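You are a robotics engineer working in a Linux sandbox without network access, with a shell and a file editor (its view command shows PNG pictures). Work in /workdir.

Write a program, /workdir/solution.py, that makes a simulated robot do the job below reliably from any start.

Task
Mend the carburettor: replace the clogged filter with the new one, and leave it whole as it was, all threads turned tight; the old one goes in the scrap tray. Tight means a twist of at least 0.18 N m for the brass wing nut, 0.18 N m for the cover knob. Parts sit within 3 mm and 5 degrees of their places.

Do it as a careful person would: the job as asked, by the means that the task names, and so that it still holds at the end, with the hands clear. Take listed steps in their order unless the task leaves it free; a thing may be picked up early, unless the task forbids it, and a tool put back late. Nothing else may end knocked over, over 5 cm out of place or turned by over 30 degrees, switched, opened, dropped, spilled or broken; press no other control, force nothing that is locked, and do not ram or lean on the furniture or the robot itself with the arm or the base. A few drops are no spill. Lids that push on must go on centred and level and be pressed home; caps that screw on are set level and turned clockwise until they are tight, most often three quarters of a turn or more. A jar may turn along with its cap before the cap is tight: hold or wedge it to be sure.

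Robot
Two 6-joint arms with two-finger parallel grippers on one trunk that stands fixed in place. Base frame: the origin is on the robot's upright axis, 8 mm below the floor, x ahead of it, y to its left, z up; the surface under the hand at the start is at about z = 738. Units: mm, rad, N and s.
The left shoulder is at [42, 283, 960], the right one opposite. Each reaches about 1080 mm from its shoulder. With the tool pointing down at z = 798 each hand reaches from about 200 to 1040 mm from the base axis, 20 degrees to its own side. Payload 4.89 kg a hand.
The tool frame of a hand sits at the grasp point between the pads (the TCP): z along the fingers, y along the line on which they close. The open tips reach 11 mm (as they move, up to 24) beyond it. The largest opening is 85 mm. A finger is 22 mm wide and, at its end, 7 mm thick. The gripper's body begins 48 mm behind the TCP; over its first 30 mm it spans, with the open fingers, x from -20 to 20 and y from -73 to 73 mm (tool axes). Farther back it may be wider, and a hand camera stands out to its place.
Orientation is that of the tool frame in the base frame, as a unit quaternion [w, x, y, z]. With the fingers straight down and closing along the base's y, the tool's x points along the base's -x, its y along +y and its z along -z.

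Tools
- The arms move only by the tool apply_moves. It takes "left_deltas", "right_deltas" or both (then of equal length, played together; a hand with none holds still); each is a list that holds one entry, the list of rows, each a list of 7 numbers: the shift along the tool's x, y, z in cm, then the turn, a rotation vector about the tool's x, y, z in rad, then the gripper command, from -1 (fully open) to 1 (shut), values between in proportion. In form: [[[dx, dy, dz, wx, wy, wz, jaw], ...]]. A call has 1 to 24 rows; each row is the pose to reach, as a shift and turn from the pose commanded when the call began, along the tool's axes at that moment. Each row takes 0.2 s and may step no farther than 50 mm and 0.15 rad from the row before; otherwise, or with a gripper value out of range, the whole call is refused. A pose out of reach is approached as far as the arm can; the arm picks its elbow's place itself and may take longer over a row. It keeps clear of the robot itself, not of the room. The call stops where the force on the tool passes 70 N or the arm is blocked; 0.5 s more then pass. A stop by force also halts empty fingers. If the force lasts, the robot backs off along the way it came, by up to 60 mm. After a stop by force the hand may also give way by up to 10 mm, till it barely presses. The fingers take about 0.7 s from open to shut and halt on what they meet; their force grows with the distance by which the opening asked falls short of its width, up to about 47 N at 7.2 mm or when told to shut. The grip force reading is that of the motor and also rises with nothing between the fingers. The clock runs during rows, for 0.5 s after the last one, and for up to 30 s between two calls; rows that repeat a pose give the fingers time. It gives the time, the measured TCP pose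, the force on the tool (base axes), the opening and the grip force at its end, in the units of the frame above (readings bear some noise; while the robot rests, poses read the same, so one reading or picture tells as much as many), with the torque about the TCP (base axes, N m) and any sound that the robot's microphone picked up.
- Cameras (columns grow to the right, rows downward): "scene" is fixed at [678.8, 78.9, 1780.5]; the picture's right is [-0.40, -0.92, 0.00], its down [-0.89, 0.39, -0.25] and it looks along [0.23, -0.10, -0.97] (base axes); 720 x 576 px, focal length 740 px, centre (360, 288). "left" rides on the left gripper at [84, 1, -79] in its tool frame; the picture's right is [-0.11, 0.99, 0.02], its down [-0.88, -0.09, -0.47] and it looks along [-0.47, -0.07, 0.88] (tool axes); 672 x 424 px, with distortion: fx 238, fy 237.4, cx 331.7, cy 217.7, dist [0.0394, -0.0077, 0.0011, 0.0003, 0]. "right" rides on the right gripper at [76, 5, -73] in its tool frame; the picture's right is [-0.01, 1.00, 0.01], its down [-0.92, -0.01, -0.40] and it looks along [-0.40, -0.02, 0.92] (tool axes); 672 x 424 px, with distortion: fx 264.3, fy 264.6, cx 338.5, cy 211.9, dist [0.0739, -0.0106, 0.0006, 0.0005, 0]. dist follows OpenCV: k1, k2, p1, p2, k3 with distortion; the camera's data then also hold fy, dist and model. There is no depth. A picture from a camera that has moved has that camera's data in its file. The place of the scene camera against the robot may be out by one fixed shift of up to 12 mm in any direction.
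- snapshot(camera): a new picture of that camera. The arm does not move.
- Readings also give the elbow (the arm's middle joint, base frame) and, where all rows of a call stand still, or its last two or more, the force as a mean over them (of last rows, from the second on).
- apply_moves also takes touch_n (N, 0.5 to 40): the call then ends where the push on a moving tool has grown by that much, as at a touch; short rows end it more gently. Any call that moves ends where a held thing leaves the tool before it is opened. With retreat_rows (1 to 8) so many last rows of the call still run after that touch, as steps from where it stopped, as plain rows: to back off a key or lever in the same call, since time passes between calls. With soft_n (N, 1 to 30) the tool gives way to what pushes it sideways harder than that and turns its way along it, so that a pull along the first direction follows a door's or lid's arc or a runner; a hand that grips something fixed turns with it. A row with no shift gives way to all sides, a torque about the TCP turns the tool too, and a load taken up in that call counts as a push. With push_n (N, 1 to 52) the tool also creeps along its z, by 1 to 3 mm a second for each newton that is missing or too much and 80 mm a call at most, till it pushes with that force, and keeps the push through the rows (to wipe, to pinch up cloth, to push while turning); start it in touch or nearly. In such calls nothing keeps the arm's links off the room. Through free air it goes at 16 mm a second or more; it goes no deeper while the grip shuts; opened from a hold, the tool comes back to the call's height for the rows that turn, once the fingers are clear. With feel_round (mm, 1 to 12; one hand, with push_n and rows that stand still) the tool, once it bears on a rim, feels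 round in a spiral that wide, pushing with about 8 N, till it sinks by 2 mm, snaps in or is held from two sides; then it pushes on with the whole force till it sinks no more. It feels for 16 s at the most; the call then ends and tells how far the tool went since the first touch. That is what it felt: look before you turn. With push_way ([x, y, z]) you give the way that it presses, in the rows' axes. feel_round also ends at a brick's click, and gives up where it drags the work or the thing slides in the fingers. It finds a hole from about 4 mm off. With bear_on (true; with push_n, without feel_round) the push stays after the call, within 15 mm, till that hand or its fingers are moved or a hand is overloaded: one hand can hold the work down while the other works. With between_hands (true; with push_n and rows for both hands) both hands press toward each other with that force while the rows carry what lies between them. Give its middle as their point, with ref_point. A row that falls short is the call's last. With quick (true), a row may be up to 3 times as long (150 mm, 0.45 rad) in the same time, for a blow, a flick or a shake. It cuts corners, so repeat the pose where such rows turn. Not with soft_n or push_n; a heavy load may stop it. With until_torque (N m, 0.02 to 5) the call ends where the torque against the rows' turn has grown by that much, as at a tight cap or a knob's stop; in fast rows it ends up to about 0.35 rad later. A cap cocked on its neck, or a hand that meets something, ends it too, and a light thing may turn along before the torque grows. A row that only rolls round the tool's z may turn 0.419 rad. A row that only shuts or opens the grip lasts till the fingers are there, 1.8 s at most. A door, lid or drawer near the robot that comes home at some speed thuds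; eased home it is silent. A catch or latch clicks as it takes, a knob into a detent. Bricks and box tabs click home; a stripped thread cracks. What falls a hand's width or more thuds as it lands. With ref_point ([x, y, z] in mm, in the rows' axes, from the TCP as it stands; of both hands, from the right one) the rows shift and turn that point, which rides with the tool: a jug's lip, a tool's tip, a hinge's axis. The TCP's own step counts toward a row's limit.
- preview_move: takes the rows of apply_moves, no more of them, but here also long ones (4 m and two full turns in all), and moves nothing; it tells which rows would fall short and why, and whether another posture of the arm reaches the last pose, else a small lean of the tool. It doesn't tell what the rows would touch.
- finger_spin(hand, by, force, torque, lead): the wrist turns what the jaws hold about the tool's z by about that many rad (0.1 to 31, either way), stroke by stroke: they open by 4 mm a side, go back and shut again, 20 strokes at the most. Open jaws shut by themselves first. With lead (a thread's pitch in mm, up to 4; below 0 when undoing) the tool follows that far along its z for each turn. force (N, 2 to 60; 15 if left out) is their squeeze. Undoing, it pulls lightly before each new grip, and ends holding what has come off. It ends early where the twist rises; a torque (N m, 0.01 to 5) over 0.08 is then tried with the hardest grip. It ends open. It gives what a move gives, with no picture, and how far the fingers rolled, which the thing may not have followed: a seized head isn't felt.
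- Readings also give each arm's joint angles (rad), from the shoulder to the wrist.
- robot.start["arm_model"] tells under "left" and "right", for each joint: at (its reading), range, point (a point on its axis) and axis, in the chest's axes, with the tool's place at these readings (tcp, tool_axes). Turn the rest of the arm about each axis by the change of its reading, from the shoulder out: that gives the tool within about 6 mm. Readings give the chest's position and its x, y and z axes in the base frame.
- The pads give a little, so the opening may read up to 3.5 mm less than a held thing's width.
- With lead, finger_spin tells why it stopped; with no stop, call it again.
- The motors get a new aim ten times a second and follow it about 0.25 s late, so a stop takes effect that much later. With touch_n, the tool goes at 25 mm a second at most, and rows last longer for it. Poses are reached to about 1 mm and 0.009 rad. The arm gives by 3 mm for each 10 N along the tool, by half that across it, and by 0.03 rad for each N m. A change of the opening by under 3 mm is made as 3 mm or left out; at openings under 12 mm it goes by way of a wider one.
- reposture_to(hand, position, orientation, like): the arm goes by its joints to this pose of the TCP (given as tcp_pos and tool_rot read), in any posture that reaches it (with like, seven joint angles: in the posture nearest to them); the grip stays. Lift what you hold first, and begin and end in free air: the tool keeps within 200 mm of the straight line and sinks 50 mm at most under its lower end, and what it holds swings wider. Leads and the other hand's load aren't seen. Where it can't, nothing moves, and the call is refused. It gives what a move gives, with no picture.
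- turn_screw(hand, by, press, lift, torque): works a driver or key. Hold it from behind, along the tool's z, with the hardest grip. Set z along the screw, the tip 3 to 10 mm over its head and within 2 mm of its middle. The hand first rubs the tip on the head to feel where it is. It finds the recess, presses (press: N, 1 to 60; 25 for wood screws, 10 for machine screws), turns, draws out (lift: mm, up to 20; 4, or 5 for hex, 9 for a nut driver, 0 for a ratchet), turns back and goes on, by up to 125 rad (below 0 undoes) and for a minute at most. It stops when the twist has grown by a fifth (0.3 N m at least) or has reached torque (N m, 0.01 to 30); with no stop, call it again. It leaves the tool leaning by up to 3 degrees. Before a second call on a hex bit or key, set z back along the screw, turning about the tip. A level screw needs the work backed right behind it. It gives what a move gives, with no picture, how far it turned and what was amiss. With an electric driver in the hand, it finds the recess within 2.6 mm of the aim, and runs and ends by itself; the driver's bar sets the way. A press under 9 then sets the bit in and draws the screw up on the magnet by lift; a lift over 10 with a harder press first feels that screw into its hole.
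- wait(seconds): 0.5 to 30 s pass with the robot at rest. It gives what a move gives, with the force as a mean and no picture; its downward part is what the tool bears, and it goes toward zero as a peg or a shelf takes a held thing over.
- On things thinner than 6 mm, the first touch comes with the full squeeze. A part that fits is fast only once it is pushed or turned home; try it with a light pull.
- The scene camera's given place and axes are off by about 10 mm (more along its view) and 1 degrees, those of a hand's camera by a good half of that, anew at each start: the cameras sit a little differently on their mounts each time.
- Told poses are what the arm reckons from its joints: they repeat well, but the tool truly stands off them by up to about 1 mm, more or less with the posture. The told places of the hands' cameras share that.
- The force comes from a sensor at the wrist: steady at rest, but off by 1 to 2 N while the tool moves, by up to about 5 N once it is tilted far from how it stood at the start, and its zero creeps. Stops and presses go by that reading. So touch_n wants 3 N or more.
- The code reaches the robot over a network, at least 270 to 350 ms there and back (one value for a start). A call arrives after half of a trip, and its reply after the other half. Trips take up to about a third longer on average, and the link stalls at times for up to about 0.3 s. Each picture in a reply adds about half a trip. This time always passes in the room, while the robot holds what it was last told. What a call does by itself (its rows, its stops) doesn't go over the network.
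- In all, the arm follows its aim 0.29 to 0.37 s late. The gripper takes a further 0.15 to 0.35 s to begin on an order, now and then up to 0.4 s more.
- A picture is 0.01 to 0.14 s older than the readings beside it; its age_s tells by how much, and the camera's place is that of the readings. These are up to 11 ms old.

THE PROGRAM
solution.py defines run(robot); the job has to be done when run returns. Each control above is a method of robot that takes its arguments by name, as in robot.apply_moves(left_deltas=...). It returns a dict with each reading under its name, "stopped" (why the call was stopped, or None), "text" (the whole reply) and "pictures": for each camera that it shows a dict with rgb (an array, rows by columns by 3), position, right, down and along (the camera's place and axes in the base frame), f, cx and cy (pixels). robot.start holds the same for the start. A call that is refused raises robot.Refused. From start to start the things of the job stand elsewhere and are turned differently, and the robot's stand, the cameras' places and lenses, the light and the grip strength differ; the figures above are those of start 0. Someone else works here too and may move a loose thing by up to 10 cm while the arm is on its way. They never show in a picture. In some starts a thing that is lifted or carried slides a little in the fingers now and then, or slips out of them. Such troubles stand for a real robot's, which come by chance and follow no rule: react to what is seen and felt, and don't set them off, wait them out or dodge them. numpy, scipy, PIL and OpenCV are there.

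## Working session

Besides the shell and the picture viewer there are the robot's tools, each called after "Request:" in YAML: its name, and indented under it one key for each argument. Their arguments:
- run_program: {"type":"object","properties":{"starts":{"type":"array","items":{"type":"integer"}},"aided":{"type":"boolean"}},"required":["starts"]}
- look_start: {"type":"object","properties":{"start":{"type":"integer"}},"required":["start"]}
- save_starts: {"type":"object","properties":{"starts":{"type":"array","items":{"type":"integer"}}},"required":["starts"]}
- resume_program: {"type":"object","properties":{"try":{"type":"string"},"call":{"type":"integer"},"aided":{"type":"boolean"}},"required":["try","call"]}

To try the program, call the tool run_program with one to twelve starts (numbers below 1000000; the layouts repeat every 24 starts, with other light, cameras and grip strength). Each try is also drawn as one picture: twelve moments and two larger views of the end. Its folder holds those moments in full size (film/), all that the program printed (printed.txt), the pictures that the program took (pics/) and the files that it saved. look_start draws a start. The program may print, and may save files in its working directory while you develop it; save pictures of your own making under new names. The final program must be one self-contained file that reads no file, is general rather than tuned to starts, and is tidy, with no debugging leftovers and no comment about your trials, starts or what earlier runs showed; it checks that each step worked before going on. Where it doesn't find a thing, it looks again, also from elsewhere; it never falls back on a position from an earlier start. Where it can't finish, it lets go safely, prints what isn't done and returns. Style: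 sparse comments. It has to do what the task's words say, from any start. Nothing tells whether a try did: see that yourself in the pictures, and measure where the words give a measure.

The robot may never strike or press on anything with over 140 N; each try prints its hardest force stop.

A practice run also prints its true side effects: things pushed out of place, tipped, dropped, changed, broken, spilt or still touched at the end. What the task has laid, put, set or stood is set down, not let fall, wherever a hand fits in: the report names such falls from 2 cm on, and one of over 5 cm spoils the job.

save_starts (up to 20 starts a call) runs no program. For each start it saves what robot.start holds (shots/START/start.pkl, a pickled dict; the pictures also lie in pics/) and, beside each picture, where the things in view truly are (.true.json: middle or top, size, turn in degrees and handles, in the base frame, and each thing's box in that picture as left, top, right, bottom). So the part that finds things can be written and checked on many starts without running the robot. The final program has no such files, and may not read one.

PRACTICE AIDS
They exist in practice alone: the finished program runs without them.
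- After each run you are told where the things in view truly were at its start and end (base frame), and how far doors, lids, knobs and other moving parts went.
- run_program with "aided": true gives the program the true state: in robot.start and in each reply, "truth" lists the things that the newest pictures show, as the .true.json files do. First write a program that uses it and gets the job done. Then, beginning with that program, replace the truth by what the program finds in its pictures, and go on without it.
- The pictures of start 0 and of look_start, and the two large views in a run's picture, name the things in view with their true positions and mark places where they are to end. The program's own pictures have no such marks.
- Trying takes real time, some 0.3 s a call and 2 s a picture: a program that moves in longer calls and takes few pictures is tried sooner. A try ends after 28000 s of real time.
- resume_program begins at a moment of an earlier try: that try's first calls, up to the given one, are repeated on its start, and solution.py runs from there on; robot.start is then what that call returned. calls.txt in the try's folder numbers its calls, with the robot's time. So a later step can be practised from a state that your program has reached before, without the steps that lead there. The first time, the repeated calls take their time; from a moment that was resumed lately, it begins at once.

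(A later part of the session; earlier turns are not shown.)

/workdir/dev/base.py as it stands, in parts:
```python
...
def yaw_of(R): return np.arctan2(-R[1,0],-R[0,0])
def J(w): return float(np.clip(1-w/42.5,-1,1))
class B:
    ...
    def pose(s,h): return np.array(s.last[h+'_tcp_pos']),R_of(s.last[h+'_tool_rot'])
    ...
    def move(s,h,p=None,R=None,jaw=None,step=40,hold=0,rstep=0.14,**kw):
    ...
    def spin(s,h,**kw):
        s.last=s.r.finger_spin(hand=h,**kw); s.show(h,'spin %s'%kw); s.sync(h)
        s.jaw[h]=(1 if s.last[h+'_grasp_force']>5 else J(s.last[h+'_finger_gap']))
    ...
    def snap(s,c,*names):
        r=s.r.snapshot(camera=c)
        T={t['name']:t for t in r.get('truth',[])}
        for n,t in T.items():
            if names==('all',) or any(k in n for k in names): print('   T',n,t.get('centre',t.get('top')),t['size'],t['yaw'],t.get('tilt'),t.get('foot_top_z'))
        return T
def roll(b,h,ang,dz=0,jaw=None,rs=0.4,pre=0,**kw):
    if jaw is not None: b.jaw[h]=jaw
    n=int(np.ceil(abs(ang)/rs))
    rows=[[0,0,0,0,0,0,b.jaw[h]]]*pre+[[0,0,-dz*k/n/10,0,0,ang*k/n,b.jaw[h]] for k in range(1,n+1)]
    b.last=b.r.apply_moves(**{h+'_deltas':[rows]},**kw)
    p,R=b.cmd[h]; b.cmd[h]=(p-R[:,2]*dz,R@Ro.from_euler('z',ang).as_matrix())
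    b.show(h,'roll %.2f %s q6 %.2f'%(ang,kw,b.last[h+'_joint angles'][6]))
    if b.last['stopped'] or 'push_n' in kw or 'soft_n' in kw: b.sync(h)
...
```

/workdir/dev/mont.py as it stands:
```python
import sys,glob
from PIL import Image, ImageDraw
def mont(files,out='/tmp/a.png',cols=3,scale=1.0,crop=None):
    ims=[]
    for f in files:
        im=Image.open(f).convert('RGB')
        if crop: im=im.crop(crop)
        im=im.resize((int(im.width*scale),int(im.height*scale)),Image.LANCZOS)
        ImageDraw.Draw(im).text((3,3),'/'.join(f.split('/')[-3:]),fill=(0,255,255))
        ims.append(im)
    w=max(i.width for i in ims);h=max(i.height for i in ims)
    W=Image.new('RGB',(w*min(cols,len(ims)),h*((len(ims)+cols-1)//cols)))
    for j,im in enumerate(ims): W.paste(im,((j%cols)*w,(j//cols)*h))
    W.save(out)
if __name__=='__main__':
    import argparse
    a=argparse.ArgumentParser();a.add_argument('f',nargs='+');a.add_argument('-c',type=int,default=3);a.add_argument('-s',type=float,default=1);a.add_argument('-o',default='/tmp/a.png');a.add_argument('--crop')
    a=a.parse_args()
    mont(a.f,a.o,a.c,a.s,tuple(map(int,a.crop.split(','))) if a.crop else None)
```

Request:
resume_program:
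  try: "012_start0"
  call: 350
  aided: true

```text
start 0: the program ran to its end; ended at 913 s after 97 calls; force stops 0; side effects: ac knob is still touched; picture: runs/014_start0/film.png
truly, at the start (base frame, mm): mower carburettor middle [858.0, 23.0, 811.0], turned -107.0 degrees; new filter middle [864.0, 320.0, 773.0], turned -8.0 degrees; air filter cover middle [858.0, 23.0, 832.0], turned -107.0 degrees; cover knob middle [858.0, 23.0, 883.0], turned -107.0 degrees; scrap tray top [1010.0, -253.0, 742.0], turned -66.0 degrees; air cleaner board middle [942.0, 347.0, 743.0], turned -66.0 degrees
truly, at the end (base frame, mm): mower carburettor middle [857.0, 23.0, 811.0], turned -128.0 degrees; air filter cover middle [857.0, 22.0, 832.0], turned -128.0 degrees; cover knob middle [857.0, 23.0, 883.0], turned -36.0 degrees; clogged filter middle [802.0, -109.0, 764.0], turned -108.0 degrees; scrap tray top [1010.0, -253.0, 742.0], turned -66.0 degrees; scrap tray middle [1010.0, -253.0, 753.0], turned -66.0 degrees; air cleaner board middle [942.0, 347.0, 743.0], turned -66.0 degrees; air cleaner leaflet middle [1271.0, 76.0, 871.0], turned -87.0 degrees
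0, 23.0, 883.0] [33.0, 33.0, 19.0] -6.0 0 [873.0, 892.0]
roll 0.10 {} q6 1.12 | t 903.3 [857.5  22.9 901.6] e [ 0.8  0.5 -0.2] [ 2. -1. 26.] yaw 0.81 F [0.3, 1.5, 1.0] M [0.67, 0.54, 0.43] gap 33.3 46.9 
   T mower carburettor [857.0, 23.0, 811.0] [155.0, 124.0, 146.0] -116.0 0 [738.0, 884.0]
   T air filter cover [857.0, 22.0, 832.0] [80.0, 80.0, 83.0] -116.0 0 [790.0, 873.0]
   T cover knob [857.0, 23.0, 883.0] [33.0, 33.0, 19.0] -12.0 0 [873.0, 892.0]
roll 0.10 {} q6 1.02 | t 905.2 [857.   23.  901.6] e [ 0.3  0.6 -0.2] [ 1.  1. 24.] yaw 0.71 F [3.4, -1.9, -0.1] M [0.16, -0.26, 0.09] gap 33.3 46.8 
   T mower carburettor [857.0, 23.0, 811.0] [155.0, 124.0, 146.0] -118.0 0 [738.0, 884.0]
   T air filter cover [857.0, 22.0, 832.0] [80.0, 80.0, 83.0] -118.0 0 [790.0, 873.0]
   T cover knob [857.0, 23.0, 883.0] [33.0, 33.0, 19.0] -17.0 0 [873.0, 892.0]
roll 0.10 {} q6 0.93 | t 907.1 [857.5  22.8 901.5] e [ 0.8  0.4 -0.3] [ 1.  0. 27.] yaw 0.61 F [-3.8, 2.4, 2.9] M [-0.21, -0.24, 0.28] gap 33.3 46.7 
   T mower carburettor [857.0, 22.0, 811.0] [155.0, 124.0, 146.0] -121.0 0 [738.0, 884.0]
   T air filter cover [857.0, 22.0, 832.0] [80.0, 80.0, 83.0] -121.0 0 [790.0, 873.0]
   T cover knob [857.0, 22.0, 883.0] [33.0, 33.0, 19.0] -22.0 0 [873.0, 892.0]
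roll 0.10 {} q6 0.83 | t 909.0 [857.1  22.8 901.5] e [ 0.4  0.4 -0.3] [ 3.  1. 27.] yaw 0.51 F [-1.0, -0.1, 0.3] M [-0.5, -0.47, 0.64] gap 33.3 46.7 
   T mower carburettor [857.0, 22.0, 811.0] [155.0, 124.0, 146.0] -123.0 0 [738.0, 884.0]
   T air filter cover [857.0, 22.0, 832.0] [80.0, 80.0, 83.0] -123.0 0 [790.0, 873.0]
   T cover knob [857.0, 22.0, 883.0] [33.0, 33.0, 19.0] -28.0 0 [873.0, 892.0]
roll 0.10 {} q6 0.73 | t 910.9 [857.5  22.8 901.5] e [ 0.8  0.4 -0.3] [ 2. -0. 30.] yaw 0.41 F [1.1, -1.3, 0.3] M [0.32, 0.03, 0.58] gap 32.7 46.9 
   T mower carburettor [857.0, 23.0, 811.0] [155.0, 124.0, 146.0] -126.0 0 [738.0, 884.0]
   T air filter cover [857.0, 22.0, 832.0] [80.0, 80.0, 83.0] -126.0 0 [790.0, 873.0]
   T cover knob [857.0, 23.0, 883.0] [33.0, 33.0, 19.0] -32.0 0 [873.0, 892.0]
roll 0.10 {} q6 0.63 | t 912.9 [857.5  23.1 901.4] e [ 0.8  0.7 -0.4] [-1.  1. 33.] yaw 0.32 F [-1.8, 0.3, 2.1] M [-0.07, -0.02, 0.8] gap 32.7 47.0 
   T mower carburettor [857.0, 23.0, 811.0] [155.0, 124.0, 146.0] -128.0 0 [738.0, 884.0]
   T air filter cover [857.0, 22.0, 832.0] [80.0, 80.0, 83.0] -128.0 0 [790.0, 873.0]
   T cover knob [857.0, 23.0, 883.0] [33.0, 33.0, 19.0] -35.0 0 [873.0, 892.0]
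209.98370170593262
```

```bash
cd /workdir; cat runs/014*/printed.txt | grep -A1 -e touch -e 'roll' | grep -v '^--' | sed -e 's/; the commanded.*//' -e 's/\[[0-9.]*, [0-9.]*, [0-9.]*\] \(-\?[0-9.]* [0-9]\)/\1/' | cut -c1-200|head -52; tail -1 runs/014*/calls.txt; python3 dev/mont.py $(ls runs/014*/pics/*.png | head -12) -c 4 --crop 200,120,500,400 -s 1.5
```

```text
mv[720.4   9.4 826. ] {'touch_n': 4} | t 758.7 [720.7   9.8 825.7] e [ 0.3  0.4 -0.3] [ 5.  5. -4.] yaw 2.40 F [0.2, 0.0, 1.2] M [0.03, 0.03, 0.01] gap 75.2 0.0 
mv[720.4   9.4 826. ]  | t 761.0 [720.6   9.9 827.1] e [0.2 0.5 1.1] [ 3.  4. -6.] yaw 2.39 F [0.45, -0.17, 3.05] M [0.08, -0.07, 0.02] gap 47.9 46.2 
mv[857.1  22.  895. ] {'touch_n': 4} | t 769.5 [857.3  21.7 894.5] e [ 0.2 -0.3 -0.5] [ 2.  4. -4.] yaw 2.40 F [-0.2, 0.1, 0.7] M [0.03, -0.02, 0.03] gap 47.9 46.4 
   T air filter cover [858.0, 21.0, 847.0] -107.0 0 [805.0, 889.0]
mv[854.9  19.6 873. ] {'touch_n': 4} | t 772.4 [855.4  19.3 892.9] e [ 0.46 -0.34 19.9 ] [ 2.  4. -4.] yaw 2.40 F [0.0, -0.3, 1.5] M [0.05, -0.02, 0.03] gap 47.9 46.3 ["stopped in row 3 (left hand): t
   T air filter cover [856.0, 19.0, 846.0] -107.0 0 [804.0, 887.0]
mv[855.7  20.5 873. ] {'touch_n': 4} | t 776.8 [856.   21.1 891.9] e [ 0.32  0.65 18.9 ] [0. 0. 0.] yaw 2.40 F [0.9, 1.2, 1.3] M [0.02, 0.01, 0.02] gap 47.9 46.3 ["stopped in row 5 (left hand): the fo
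   T air filter cover [856.0, 21.0, 844.0] -107.0 0 [803.0, 886.0]
mv[857.1  22.  873. ] {'touch_n': 4} | t 782.4 [857.2  21.9 879.1] e [ 0.1 -0.1  6.1] [0. 0. 0.] yaw 2.40 F [-0.1, 0.6, 2.1] M [-0.01, 0.01, 0.01] gap 47.9 46.5 ["stopped in row 11 (left hand): the fo
   T air filter cover [858.0, 21.0, 832.0] -107.0 0 [790.0, 873.0]
mv[720.7 129.4 763. ] {'touch_n': 4} | t 795.7 [720.4 129.1 763.6] e [-0.3 -0.3  0.6] [-0.  2. -1.] yaw 0.22 F [0.0, -1.0, 0.3] M [0.14, -0.02, -0.01] gap 50.2 0.0 
mv[720.7 129.4 763. ]  | t 797.8 [720.2 128.9 762.5] e [-0.5 -0.5 -0.5] [-0.  2. -1.] yaw 0.22 F [0.11, -1.27, 0.24] M [0.16, -0.02, -0.01] gap 32.7 46.7 
roll -2.40 {} q6 2.93 | t 803.8 [856.4  21.7 919.8] e [-0.7 -0.3 -0.2] [-4.  1. -6.] yaw 2.62 F [0.0, -0.8, -0.2] M [0.12, -0.02, 0.0] gap 32.7 45.8 
mv[855.5  19.2 914. ]  | t 804.9 [855.   18.6 914.6] e [-0.52 -0.62  0.6 ] [-4.  1.  2.] yaw 2.63 F [0.5, -0.9, -0.4] M [0.15, 0.05, 0.0] gap 32.7 46.2 
mv[855.5  19.2 898. ] {'touch_n': 4} | t 806.8 [854.8  18.5 908.6] e [-0.72 -0.72 10.6 ] [-4.  1.  2.] yaw 2.63 F [-0.7, -1.0, 0.9] M [0.18, -0.08, 0.01] gap 32.7 46.2 ["stopped in row 6 (left hand): 
   T cover knob [854.0, 19.0, 894.0] 31.0 0 [884.0, 903.0]
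mv[856.1  20.2 898. ] {'touch_n': 4} | t 811.3 [856.6  20.1 908.8] e [ 0.54 -0.08 10.8 ] [0. 0. 0.] yaw 2.63 F [-0.4, -0.7, 0.8] M [0.1, -0.07, 0.0] gap 32.7 47.1 ["stopped in row 6 (left hand): the f
   T cover knob [856.0, 20.0, 894.0] 31.0 0 [884.0, 903.0]
mv[857.1  22.  898. ] {'touch_n': 4} | t 816.0 [857.3  21.8 907.5] e [ 0.2 -0.2  9.5] [-1. -2.  0.] yaw 2.63 F [0.7, -0.9, -0.4] M [0.04, -0.09, 0.0] gap 32.7 46.2 ["stopped in row 6 (left hand): the 
   T cover knob [857.0, 22.0, 893.0] 31.0 0 [883.0, 902.0]
roll 5.24 {'until_torque': 0.1} q6 -2.30 | t 822.0 [857.3  22.3 906.1] e [-0.    0.5   0.43] [-0.  2. -6.] yaw -2.62 F [0.3, -0.5, -0.2] M [0.09, 0.02, -0.01] gap 32.7 46.3 
   T mower carburettor [857.0, 22.0, 811.0] -107.0 0 [738.0, 884.0]
roll -5.24 {} q6 2.93 | t 826.8 [856.6  22.6 906.3] e [-0.7   0.8   0.63] [ 3.  5. -4.] yaw 2.62 F [0.1, -0.7, 0.4] M [0.12, -0.03, -0.01] gap 44.6 0.1 
roll 5.24 {'until_torque': 0.1} q6 -2.30 | t 832.2 [856.6  21.7 905.2] e [-0.7  -0.09  0.36] [-0.  2. -6.] yaw -2.62 F [-1.2, -2.2, 0.0] M [0.03, 0.02, 0.02] gap 33.3 46.4 
   T mower carburettor [857.0, 22.0, 811.0] -107.0 0 [738.0, 884.0]
roll -5.24 {} q6 2.93 | t 836.9 [856.9  22.5 905.4] e [-0.4   0.71  0.56] [ 1.  2. -2.] yaw 2.62 F [-0.1, -0.7, -0.2] M [0.11, -0.05, -0.01] gap 44.9 0.0 
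roll 5.24 {'until_torque': 0.1} q6 -2.31 | t 842.2 [856.9  21.7 904.9] e [-0.4  -0.09  0.89] [ 1. -0. -8.] yaw -2.62 F [-2.1, -4.0, 0.2] M [0.26, -0.12, 0.03] gap 33.3 46.7 
   T mower carburettor [857.0, 22.0, 811.0] -107.0 0 [738.0, 884.0]
roll -5.24 {} q6 2.94 | t 847.1 [857.4  21.9 905.4] e [0.1  0.11 1.39] [4. 1. 0.] yaw 2.63 F [0.1, -0.6, 0.3] M [0.11, -0.01, -0.01] gap 44.9 0.1 
roll 5.24 {'until_torque': 0.1} q6 -2.30 | t 852.1 [857.1  21.9 904. ] e [-0.2   0.11  0.82] [ 4.  3. -6.] yaw -2.62 F [-0.2, -0.6, 0.5] M [0.12, -0.04, 0.02] gap 33.3 46.9 
   T mower carburettor [857.0, 22.0, 811.0] -107.0 0 [738.0, 884.0]
roll -5.24 {} q6 2.94 | t 856.8 [856.8  22.2 903.4] e [-0.5   0.41  0.22] [ 5.  3. -0.] yaw 2.63 F [0.3, -0.5, -0.5] M [0.09, 0.01, -0.01] gap 44.9 0.1 
roll 5.24 {'until_torque': 0.1} q6 -2.31 | t 862.1 [856.8  21.7 903.4] e [-0.5  -0.08  1.05] [  3.   5. -10.] yaw -2.62 F [-1.4, -3.1, 0.4] M [0.15, -0.05, 0.02] gap 33.3 47.1 
   T mower carburettor [857.0, 22.0, 811.0] -107.0 0 [738.0, 884.0]
roll -5.24 {} q6 2.94 | t 866.6 [856.7  22.  903.6] e [-0.6   0.22  1.25] [ 6. -2. -2.] yaw 2.62 F [0.6, -0.5, 0.4] M [0.08, 0.06, -0.02] gap 44.9 0.0 
roll 5.24 {'until_torque': 0.1} q6 -2.30 | t 871.9 [857.1  21.6 902.2] e [-0.2  -0.18  0.68] [ 8.  2. -3.] yaw -2.61 F [-0.7, -0.8, 0.4] M [0.12, -0.05, -0.01] gap 33.3 46.5 
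   T mower carburettor [857.0, 22.0, 811.0] -107.0 0 [738.0, 884.0]
roll -5.24 {} q6 2.93 | t 876.5 [857.1  21.6 902.3] e [-0.2  -0.18  0.78] [ 5.  3. -4.] yaw 2.62 F [-0.4, -0.5, 0.1] M [0.08, -0.08, -0.02] gap 44.9 0.0 
roll 5.24 {'until_torque': 0.1} q6 -2.30 | t 882.6 [857.3  21.8 901.8] e [-0.01  0.03  1.11] [ 3.  5. -1.] yaw -2.61 F [-0.2, -1.0, 0.8] M [0.2, -0.02, 0.01] gap 33.3 46.6 
   T mower carburettor [857.0, 22.0, 811.0] -107.0 0 [738.0, 884.0]
roll -5.24 {} q6 2.94 | t 887.4 [857.   21.9 901.8] e [-0.31  0.13  1.11] [ 3.  5. -0.] yaw 2.63 F [-0.3, -0.8, 0.6] M [0.12, -0.07, -0.02] gap 44.9 0.0 
roll 5.24 {'until_torque': 0.1} q6 1.80 | t 889.9 [856.7  22.4 901.8] e [-0.61  0.63  1.94] [    5.     1. -2189.] yaw 1.48 F [-1.0, -0.9, 0.6] M [0.3, 0.54, -0.1] gap 33.3 46.3 ['stopped in row 6 (le
   T mower carburettor [857.0, 22.0, 811.0] -107.0 0 [738.0, 884.0]
roll 0.10 {} q6 1.71 | t 891.8 [856.9  22.4 901.8] e [0.2 0.  0. ] [-1.  1. 13.] yaw 1.40 F [-5.5, 1.4, 0.5] M [0.41, -0.36, 0.19] gap 33.3 46.9 
   T mower carburettor [857.0, 22.0, 811.0] -107.0 0 [738.0, 884.0]
roll 0.10 {} q6 1.61 | t 893.7 [856.9  22.4 901.8] e [0.2 0.  0. ] [ 2.  1. 15.] yaw 1.30 F [-5.3, 0.6, 4.2] M [0.16, -0.16, 0.26] gap 33.3 46.7 
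   T mower carburettor [857.0, 22.0, 811.0] -107.0 0 [738.0, 884.0]
roll 0.10 {} q6 1.52 | t 895.6 [857.   22.4 901.7] e [ 0.3  0.  -0.1] [ 2.  0. 21.] yaw 1.21 F [-3.7, 0.6, 0.4] M [0.18, -0.37, 0.26] gap 33.3 46.8 
   T mower carburettor [857.0, 22.0, 811.0] -108.0 0 [738.0, 884.0]
roll 0.10 {} q6 1.42 | t 897.5 [857.2  22.6 901.7] e [ 0.5  0.2 -0.1] [ 1.  2. 18.] yaw 1.10 F [-5.6, 1.4, 1.0] M [0.02, 0.03, 0.29] gap 33.3 47.1 
   T mower carburettor [857.0, 22.0, 811.0] -110.0 0 [738.0, 884.0]
roll 0.10 {} q6 1.32 | t 899.5 [857.1  22.7 901.7] e [ 0.4  0.3 -0.1] [ 2. -0. 22.] yaw 1.01 F [-3.1, 0.7, 0.3] M [0.11, -0.29, 0.43] gap 33.3 46.5 
447 913.1 s snapshot
```

View /tmp/a.png

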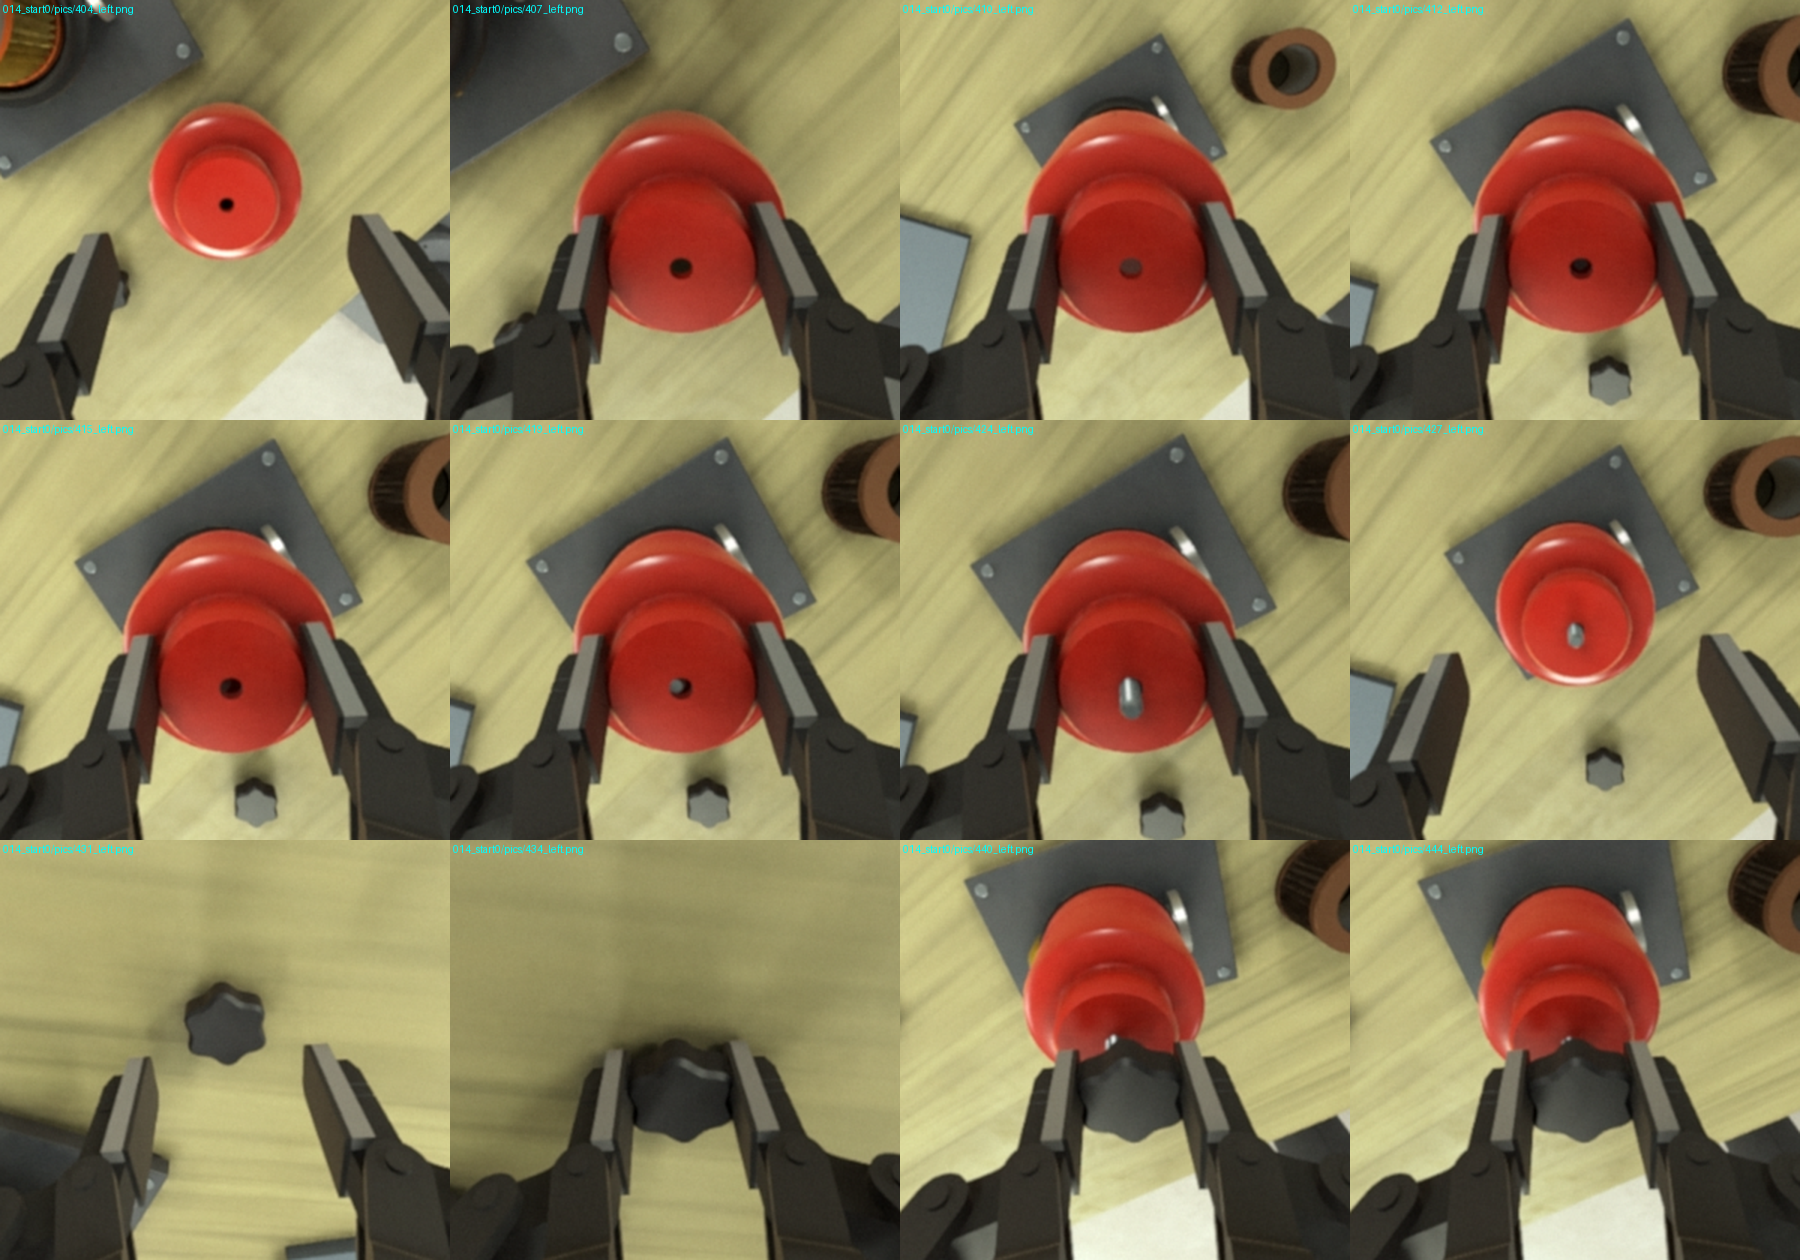

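```bash
cd /workdir && grep 'T cover knob' runs/014*/printed.txt | sed -n '5,18p' | cut -c1-120; sed -n '415,425p' runs/014*/calls.txt; cat dev/base.py - > solution.py <<'E'
def run(robot):
    import time
    t0=time.time()
    b=B(robot); h='left'
    b.move(h,jaw=1)
    roll(b,h,0.5,rs=0.05)
    for i in range(16):
        roll(b,h,0.05,rs=0.025)
        if i%4==3: b.snap(h,'knob','carb')
    print(time.time()-t0)
E
```

```text
   T cover knob [721.0, 129.0, 747.0] [33.0, 33.0, 19.0] -106.0 0 [738.0, 757.0]
   T cover knob [721.0, 129.0, 747.0] [33.0, 33.0, 19.0] -106.0 0 [738.0, 757.0]
   T cover knob [721.0, 129.0, 747.0] [33.0, 33.0, 19.0] -106.0 0 [738.0, 757.0]
   T cover knob [721.0, 129.0, 747.0] [33.0, 33.0, 19.0] -106.0 0 [738.0, 757.0]
   T cover knob [721.0, 129.0, 747.0] [33.0, 33.0, 19.0] -106.0 0 [738.0, 757.0]
   T cover knob [721.0, 129.0, 747.0] [33.0, 33.0, 19.0] -106.0 0 [738.0, 757.0]
   T cover knob [854.0, 19.0, 894.0] [33.0, 33.0, 19.0] 31.0 0 [884.0, 903.0]
   T cover knob [856.0, 20.0, 894.0] [33.0, 33.0, 19.0] 31.0 0 [884.0, 903.0]
   T cover knob [857.0, 22.0, 893.0] [33.0, 33.0, 19.0] 31.0 0 [883.0, 902.0]
   T cover knob [857.0, 22.0, 891.0] [33.0, 33.0, 19.0] 91.0 0 [882.0, 900.0]
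   T cover knob [857.0, 22.0, 887.0] [33.0, 33.0, 19.0] 152.0 0 [878.0, 896.0]
   T cover knob [857.0, 22.0, 886.0] [33.0, 33.0, 19.0] -149.0 0 [877.0, 896.0]
   T cover knob [857.0, 22.0, 885.0] [33.0, 33.0, 19.0] -89.0 0 [876.0, 895.0]
   T cover knob [857.0, 22.0, 885.0] [33.0, 33.0, 19.0] -29.0 0 [875.0, 894.0]
415 866.6 s apply_moves
416 871.9 s apply_moves
417 872.1 s snapshot
418 876.5 s apply_moves
419 882.6 s apply_moves
420 882.9 s snapshot
421 887.4 s apply_moves
422 889.9 s apply_moves
423 890.1 s snapshot
424 891.8 s apply_moves
425 892.0 s snapshot
```

Request:
resume_program:
  try: "014_start0"
  call: 421
  aided: true

```text
start 0: the program ran to its end; ended at 914 s after 22 calls; force stops 0; side effects: ac knob is still touched; picture: runs/015_start0/film.png
truly, at the start (base frame, mm): mower carburettor middle [858.0, 23.0, 811.0], turned -107.0 degrees; new filter middle [864.0, 320.0, 773.0], turned -8.0 degrees; air filter cover middle [858.0, 23.0, 832.0], turned -107.0 degrees; cover knob middle [858.0, 23.0, 883.0], turned -107.0 degrees; scrap tray top [1010.0, -253.0, 742.0], turned -66.0 degrees; air cleaner board middle [942.0, 347.0, 743.0], turned -66.0 degrees
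truly, at the end (base frame, mm): mower carburettor middle [856.0, 22.0, 811.0], turned -108.0 degrees; air filter cover middle [856.0, 21.0, 832.0], turned -108.0 degrees; cover knob middle [856.0, 22.0, 883.0], turned 17.0 degrees; clogged filter middle [802.0, -109.0, 764.0], turned -108.0 degrees; scrap tray top [1010.0, -253.0, 742.0], turned -66.0 degrees; scrap tray middle [1010.0, -253.0, 753.0], turned -66.0 degrees; air cleaner board middle [942.0, 347.0, 743.0], turned -66.0 degrees; air cleaner leaflet middle [1271.0, 76.0, 871.0], turned -87.0 degrees
F [0.3, -0.3, 0.3] M [0.06, 0.0, 0.03] gap 33.3 47.4 
   T mower carburettor [857.0, 22.0, 811.0] [155.0, 124.0, 146.0] -107.0 0 [738.0, 884.0]
   T cover knob [857.0, 22.0, 883.0] [33.0, 33.0, 19.0] 51.0 0 [873.0, 892.0]
roll 0.05 {} q6 2.19 | t 898.7 [857.2  22.4 901.9] e [0.4 0.4 0. ] [ 3. -1.  1.] yaw 1.88 F [0.0, -1.4, 1.2] M [0.22, -0.03, 0.02] gap 33.3 46.5 
roll 0.05 {} q6 2.13 | t 900.0 [857.2  22.4 901.9] e [0.4 0.4 0. ] [ 3. -1. -4.] yaw 1.82 F [0.0, -1.6, 0.1] M [0.24, -0.03, 0.01] gap 33.3 46.5 
roll 0.05 {} q6 2.09 | t 901.3 [857.2  22.4 901.9] e [0.4 0.4 0. ] [ 3. -1. -3.] yaw 1.77 F [-0.2, -0.7, 0.5] M [0.12, -0.07, 0.02] gap 33.3 46.6 
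roll 0.05 {} q6 2.04 | t 902.6 [857.2  22.4 901.9] e [0.4 0.4 0. ] [ 5. -3.  1.] yaw 1.73 F [0.4, -1.4, 1.2] M [0.2, 0.04, 0.01] gap 33.3 46.5 
   T mower carburettor [857.0, 22.0, 811.0] [155.0, 124.0, 146.0] -107.0 0 [738.0, 884.0]
   T cover knob [857.0, 22.0, 883.0] [33.0, 33.0, 19.0] 40.0 0 [873.0, 892.0]
roll 0.05 {} q6 1.99 | t 904.3 [857.2  22.4 901.9] e [0.4 0.4 0. ] [ 2. -3. -0.] yaw 1.68 F [-2.0, -2.1, 1.5] M [0.02, -0.04, -0.01] gap 33.3 46.8 
roll 0.05 {} q6 1.94 | t 905.6 [857.2  22.3 901.9] e [0.4 0.3 0. ] [ 5. -3. -3.] yaw 1.62 F [1.1, 0.5, 0.6] M [-0.04, -0.23, 0.06] gap 33.3 47.1 
roll 0.05 {} q6 1.89 | t 906.9 [857.3  22.4 901.9] e [0.5 0.4 0. ] [ 5. -3.  1.] yaw 1.58 F [-0.7, -1.5, 0.2] M [0.35, -0.53, 0.04] gap 33.3 46.6 
roll 0.05 {} q6 1.84 | t 908.1 [857.3  22.4 901.9] e [0.5 0.4 0. ] [ 5. -3. -2.] yaw 1.52 F [-1.6, -1.4, 0.7] M [0.13, 0.46, 0.02] gap 33.3 46.6 
   T mower carburettor [857.0, 22.0, 811.0] [155.0, 124.0, 146.0] -107.0 0 [738.0, 884.0]
   T cover knob [857.0, 22.0, 883.0] [33.0, 33.0, 19.0] 28.0 0 [873.0, 892.0]
roll 0.05 {} q6 1.79 | t 909.9 [857.2  22.3 901.9] e [0.4 0.3 0. ] [ 5. -3. -1.] yaw 1.47 F [4.1, -1.5, 0.6] M [0.21, -0.12, 0.09] gap 33.3 46.5 
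roll 0.05 {} q6 1.74 | t 911.1 [857.2  22.3 901.9] e [0.4 0.3 0. ] [ 5. -3.  2.] yaw 1.43 F [-3.7, 0.5, 2.8] M [0.12, 0.24, 0.08] gap 33.3 47.3 
roll 0.05 {} q6 1.69 | t 912.4 [856.8  22.2 901.9] e [0.  0.2 0. ] [ 5. -3.  2.] yaw 1.38 F [-6.1, 0.8, 3.5] M [0.14, -0.13, 0.06] gap 33.3 46.9 
roll 0.05 {} q6 1.64 | t 913.7 [856.3  22.3 901.9] e [-0.5  0.3  0. ] [ 2. -3.  4.] yaw 1.33 F [-0.6, -0.8, 0.1] M [0.08, 0.68, 0.05] gap 33.3 46.9 
   T mower carburettor [856.0, 22.0, 811.0] [155.0, 124.0, 146.0] -108.0 0 [738.0, 884.0]
   T cover knob [856.0, 22.0, 883.0] [33.0, 33.0, 19.0] 17.0 0 [873.0, 892.0]
54.96109652519226
```

```bash
cd /workdir; cat runs/015*/printed.txt | head -8 | cut -c1-200
```

```text
mv[856.8  22.  901.9]  | t 889.0 [856.9  22.2 902. ] e [0.1 0.2 0.1] [ 2. -1. -0.] yaw 2.63 F [0.01, -0.54, 0.9] M [0.21, -0.08, -0.02] gap 33.3 46.6 
roll 0.50 {} q6 2.44 | t 891.9 [857.1  22.3 902. ] e [0.3 0.3 0.1] [ 3. -1.  1.] yaw 2.13 F [0.4, -0.9, 0.8] M [0.16, 0.01, 0.0] gap 33.3 46.7 
roll 0.05 {} q6 2.39 | t 893.2 [857.1  22.3 902. ] e [0.3 0.3 0.1] [ 3. -1. -0.] yaw 2.08 F [-0.1, -1.0, 0.6] M [0.15, -0.07, 0.01] gap 33.3 46.7 
roll 0.05 {} q6 2.33 | t 894.5 [857.1  22.3 901.9] e [0.3 0.3 0. ] [ 3. -1. -3.] yaw 2.02 F [0.0, -0.4, 0.5] M [0.06, -0.03, 0.02] gap 33.3 46.6 
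roll 0.05 {} q6 2.28 | t 895.7 [857.1  22.3 901.9] e [0.3 0.3 0. ] [ 3. -1. -6.] yaw 1.97 F [0.6, -1.3, 0.4] M [0.21, 0.04, 0.01] gap 33.3 46.7 
roll 0.05 {} q6 2.24 | t 897.0 [857.1  22.3 901.9] e [0.3 0.3 0. ] [ 3. -1.  0.] yaw 1.93 F [0.3, -0.3, 0.3] M [0.06, 0.0, 0.03] gap 33.3 47.4 
   T mower carburettor [857.0, 22.0, 811.0] [155.0, 124.0, 146.0] -107.0 0 [738.0, 884.0]
   T cover knob [857.0, 22.0, 883.0] [33.0, 33.0, 19.0] 51.0 0 [873.0, 892.0]
```

```bash
cd /workdir && cat dev/base.py - > solution.py <<'E'
def run(robot):
    import time
    t0=time.time()
    b=B(robot); h='left'
    def rel():
        T=b.snap(h); c=T['mower carburettor']; print('REL',T['cover knob']['yaw']-c['yaw'],c['yaw'],c['centre'])
    def stat(n=6):
        M=[]
        for i in range(n):
            b.last=robot.wait(seconds=0.5); M.append(b.last[h+'_moment'])
        M=np.array(M); print('STAT',M[:,2],M.std(0),b.last[h+'_grasp_force'])
    b.move(h,jaw=1)
    roll(b,h,0.7,rs=0.2)
    roll(b,h,1.1,rs=0.05,until_torque=0.25); rel(); stat(4)
    roll(b,h,0.6,rs=0.05,until_torque=0.45); rel(); stat()
    b.move(h,jaw=J(44)); b.move(h,jaw=J(32)); stat(); rel()
    for i in range(4): roll(b,h,0.03)
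    rel()
    b.move(h,jaw=J(44)); robot.wait(seconds=5); rel()
    b.move(h,jaw=1)
    roll(b,h,-1.2,rs=0.2); rel()
    b.move(h,jaw=J(44))
    b.spin(h,by=6,force=20,torque=0.3,lead=1.0); rel()
    print(time.time()-t0)
E
```

```text
(no output)
```

Request:
resume_program:
  try: "014_start0"
  call: 421
  aided: true

```text
start 0: the program ran to its end; ended at 959 s after 39 calls; force stops 0; side effects: none; picture: runs/016_start0/film.png
truly, at the start (base frame, mm): mower carburettor middle [858.0, 23.0, 811.0], turned -107.0 degrees; new filter middle [864.0, 320.0, 773.0], turned -8.0 degrees; air filter cover middle [858.0, 23.0, 832.0], turned -107.0 degrees; cover knob middle [858.0, 23.0, 883.0], turned -107.0 degrees; scrap tray top [1010.0, -253.0, 742.0], turned -66.0 degrees; air cleaner board middle [942.0, 347.0, 743.0], turned -66.0 degrees
truly, at the end (base frame, mm): mower carburettor middle [855.0, 23.0, 811.0], turned -111.0 degrees; air filter cover middle [855.0, 22.0, 832.0], turned -111.0 degrees; cover knob middle [855.0, 23.0, 883.0], turned 8.0 degrees; clogged filter middle [802.0, -109.0, 764.0], turned -108.0 degrees; scrap tray top [1010.0, -253.0, 742.0], turned -66.0 degrees; scrap tray middle [1010.0, -253.0, 753.0], turned -66.0 degrees; air cleaner board middle [942.0, 347.0, 743.0], turned -66.0 degrees; air cleaner leaflet middle [1271.0, 76.0, 871.0], turned -87.0 degrees
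AT [-0.07 -0.13 -0.18 -0.12] [0.14 0.28 0.04] 47.5
roll 0.60 {'until_torque': 0.45} q6 1.27 | t 905.1 [856.7  23.  901.7] e [ 0.3  0.8 -0.2] [  4.   1. 226.] yaw 0.96 F [-2.9, 1.7, 1.3] M [0.39, 0.59, -0.14] gap 33.3 47.0 ['stopped in row 9 (left hand): the torque grew by the amount asked; the commanded pose is now the measured one']
REL 110.0 -113.0 [856.0, 23.0, 811.0]
STAT [-0.07 -0.08 -0.11  0.09 -0.05  0.04] [0.37 0.34 0.07] 47.0
mv[856.7  23.  901.7]  | t 914.6 [856.7  22.8 902.2] e [ 0.  -0.2  0.5] [ 5. -2.  9.] yaw 0.96 F [-0.5, -0.16, 1.42] M [0.13, 0.0, -0.01] gap 44.9 0.1 
mv[856.7  23.  901.7]  | t 916.1 [856.2  23.5 902. ] e [-0.5  0.5  0.3] [6. 1. 9.] yaw 0.96 F [-1.6, 0.27, 0.6] M [0.18, 0.07, 0.0] gap 33.3 5.0 
STAT [-0.01  0.01 -0.01  0.    0.    0.  ] [0.04 0.02 0.01] 4.1
REL 110.0 -113.0 [856.0, 23.0, 811.0]
roll 0.03 {} q6 1.25 | t 925.4 [855.9  23.1 902. ] e [-0.8  0.1  0.3] [ 7. -1. 12.] yaw 0.94 F [-2.7, 0.4, -0.4] M [0.2, 0.11, 0.07] gap 33.3 4.9 
roll 0.03 {} q6 1.23 | t 926.5 [855.7  22.7 902.1] e [-1.  -0.3  0.4] [ 6.  1. 20.] yaw 0.92 F [-3.9, 0.8, -0.4] M [0.1, 0.01, 0.08] gap 33.3 4.8 
roll 0.03 {} q6 1.20 | t 927.6 [855.5  22.4 902.1] e [-1.2 -0.6  0.4] [ 5. -0. 17.] yaw 0.88 F [-2.4, -0.8, -0.1] M [0.07, 0.2, 0.08] gap 32.7 4.1 
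roll 0.03 {} q6 1.17 | t 928.7 [855.3  22.2 902.1] e [-1.4 -0.8  0.4] [ 3.  3. 20.] yaw 0.86 F [-4.3, -0.9, 0.1] M [0.07, 0.08, 0.12] gap 32.7 3.6 
REL 110.0 -113.0 [856.0, 23.0, 811.0]
mv[856.7  23.  901.7]  | t 931.0 [855.2  22.3 902.1] e [-1.5 -0.7  0.4] [ 3.  3. 20.] yaw 0.86 F [0.27, -0.43, -0.26] M [0.09, 0.03, 0.0] gap 44.6 0.0 
REL 110.0 -113.0 [856.0, 23.0, 811.0]
mv[856.7  23.  901.7]  | t 939.3 [854.9  22.3 902.2] e [-1.8 -0.7  0.5] [ 3.  3. 18.] yaw 0.85 F [0.04, -0.34, 0.46] M [0.52, 0.44, -0.05] gap 32.7 46.2 
roll -1.20 {} q6 2.36 | t 941.4 [856.1  22.1 902.4] e [-0.6 -0.9  0.7] [-3.  8.  7.] yaw 2.04 F [-1.0, -2.5, 3.1] M [-0.11, 0.26, -0.03] gap 32.7 45.7 
REL 177.0 -112.0 [856.0, 23.0, 811.0]
mv[856.7  23.  901.7]  | t 943.1 [857.   22.6 901.5] e [ 0.3 -0.4 -0.2] [-2. -5.  9.] yaw 2.04 F [0.2, -1.2, 0.66] M [0.08, -0.04, -0.01] gap 44.6 0.1 
spin {'by': 6, 'force': 20, 'torque': 0.3, 'lead': 1.0} | t 958.8 [854.6  22.7 901.5] e [-2.1 -0.3 -0.2] [ 3. -1. 16.] yaw 2.05 F [-0.21, -1.02, -0.01] M [0.13, -0.02, 0.0] gap 47.9 0.0 ['fingers rolled: 0.681', 'strokes: 2', 'stopped: the twist at the wrist rose to the torque asked for']
REL 119.0 -111.0 [855.0, 23.0, 811.0]
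121.61228656768799
```

```bash
cd /workdir; cat runs/016*/printed.txt | head -4 | cut -c1-200
```

```text
mv[856.8  22.  901.9]  | t 889.0 [856.9  22.2 902. ] e [0.1 0.2 0.1] [ 2. -1. -0.] yaw 2.63 F [0.0, -0.54, 0.9] M [0.17, -0.06, -0.02] gap 33.3 46.6 
roll 0.70 {} q6 2.24 | t 890.7 [857.1  22.3 901.9] e [0.3 0.3 0. ] [ 3. -1. -3.] yaw 1.92 F [0.4, -0.2, 0.6] M [0.08, -0.02, 0.0] gap 33.3 46.7 
roll 1.10 {'until_torque': 0.25} q6 1.64 | t 895.0 [856.4  22.2 901.9] e [-0.4  0.2  0. ] [  4.  -3. 504.] yaw 1.33 F [-4.3, 0.5, 1.8] M [-0.06, -0.32, -0.24] gap 33.3 46.7 ['stopped in row 13 (left h
REL 125.0 -108.0 [856.0, 22.0, 811.0]
```

```bash
cd /workdir && cat dev/base.py - > solution.py <<'E'
def run(robot):
    import time
    t0=time.time()
    b=B(robot); h='left'
    b.show=lambda *a:None
    def rel(t=''):
        T=b.snap(h); c=T['mower carburettor']; print(t,'REL',T['cover knob']['yaw']-c['yaw'],c['yaw'],c['centre'],'M',b.last[h+'_moment'],b.last[h+'_wrist_force'],b.last[h+'_grasp_force'],'yaw %.1f'%np.degrees(yaw_of(b.pose(h)[1])))
    def stat(n=3):
        M=[]
        for i in range(n):
            b.last=robot.wait(seconds=0.5); M.append(b.last[h+'_moment'])
        M=np.array(M); print('STAT',M[:,2],M.std(0),b.last[h+'_grasp_force'])
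    b.move(h,jaw=J(29.5))
    roll(b,h,1.0,rs=0.2); rel()
    for i in range(10): roll(b,h,0.08,rs=0.04); rel()
    for g in [30.5,29.5,28.5,27.5]:
        b.move(h,jaw=J(44)); b.move(h,jaw=J(g)); roll(b,h,0.03); rel(g); stat()
    print(time.time()-t0)
E
```

```text
(no output)
```

Request:
resume_program:
  try: "014_start0"
  call: 421
  aided: true

```text
start 0: the program ran to its end; ended at 943 s after 51 calls; force stops 0; side effects: ac knob is still touched; picture: runs/017_start0/film.png
truly, at the start (base frame, mm): mower carburettor middle [858.0, 23.0, 811.0], turned -107.0 degrees; new filter middle [864.0, 320.0, 773.0], turned -8.0 degrees; air filter cover middle [858.0, 23.0, 832.0], turned -107.0 degrees; cover knob middle [858.0, 23.0, 883.0], turned -107.0 degrees; scrap tray top [1010.0, -253.0, 742.0], turned -66.0 degrees; air cleaner board middle [942.0, 347.0, 743.0], turned -66.0 degrees
truly, at the end (base frame, mm): mower carburettor middle [856.0, 22.0, 811.0], turned -108.0 degrees; air filter cover middle [856.0, 21.0, 832.0], turned -108.0 degrees; cover knob middle [856.0, 22.0, 883.0], turned -3.0 degrees; clogged filter middle [802.0, -109.0, 764.0], turned -108.0 degrees; scrap tray top [1010.0, -253.0, 742.0], turned -66.0 degrees; scrap tray middle [1010.0, -253.0, 753.0], turned -66.0 degrees; air cleaner board middle [942.0, 347.0, 743.0], turned -66.0 degrees; air cleaner leaflet middle [1271.0, 76.0, 871.0], turned -87.0 degrees
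 REL 141.0 -107.0 [857.0, 22.0, 811.0] M [-0.03, 0.23, 0.03] [0.0, -0.6, 0.3] 17.6 yaw 92.9
 REL 136.0 -107.0 [857.0, 22.0, 811.0] M [0.14, -0.13, 0.07] [1.9, -1.6, 0.3] 17.7 yaw 88.4
 REL 132.0 -107.0 [857.0, 22.0, 811.0] M [0.19, 0.26, 0.1] [0.4, -0.9, 0.6] 17.5 yaw 84.1
 REL 128.0 -107.0 [857.0, 22.0, 811.0] M [0.22, 0.34, 0.15] [0.8, -1.1, 0.1] 18.0 yaw 79.4
 REL 123.0 -107.0 [857.0, 22.0, 811.0] M [0.1, -0.22, 0.27] [1.7, -1.4, -0.1] 17.7 yaw 75.0
 REL 119.0 -107.0 [857.0, 22.0, 811.0] M [0.01, -0.32, 0.3] [-0.3, -0.7, -0.1] 17.7 yaw 70.6
 REL 117.0 -107.0 [857.0, 22.0, 811.0] M [0.18, 0.08, 0.34] [0.0, -0.5, 1.2] 17.6 yaw 66.0
 REL 117.0 -107.0 [857.0, 22.0, 811.0] M [0.12, -0.06, 0.32] [0.8, -0.9, 0.5] 16.4 yaw 61.6
 REL 116.0 -107.0 [857.0, 22.0, 811.0] M [0.32, 0.23, 0.21] [2.5, -2.3, 0.1] 17.8 yaw 56.6
 REL 113.0 -107.0 [857.0, 22.0, 811.0] M [0.01, -0.23, 0.47] [0.5, -1.2, -0.2] 17.5 yaw 52.4
 REL 109.0 -107.0 [857.0, 22.0, 811.0] M [0.03, -0.11, 0.53] [0.7, -0.8, -0.4] 17.7 yaw 48.2
30.5 REL 108.0 -107.0 [857.0, 22.0, 811.0] M [0.3, 0.17, 0.55] [0.0, -0.9, 0.2] 16.8 yaw 46.3
STAT [0.17 0.14 0.16] [0.29 0.27 0.01] 17.6
29.5 REL 108.0 -108.0 [857.0, 22.0, 811.0] M [0.15, 0.07, 0.61] [-0.5, -0.6, 0.9] 18.6 yaw 44.8
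STAT [0.18 0.18 0.1 ] [0.34 0.31 0.04] 17.9
28.5 REL 107.0 -108.0 [857.0, 22.0, 811.0] M [0.21, 0.16, 0.62] [-1.2, -0.8, 1.2] 17.9 yaw 43.1
STAT [0.22 0.21 0.02] [0.25 0.24 0.09] 18.6
27.5 REL 105.0 -108.0 [856.0, 22.0, 811.0] M [0.24, 0.11, 0.54] [1.4, -1.3, -0.2] 22.5 yaw 41.2
STAT [0.11 0.   0.11] [0.36 0.1  0.05] 22.9
114.95799040794373
```

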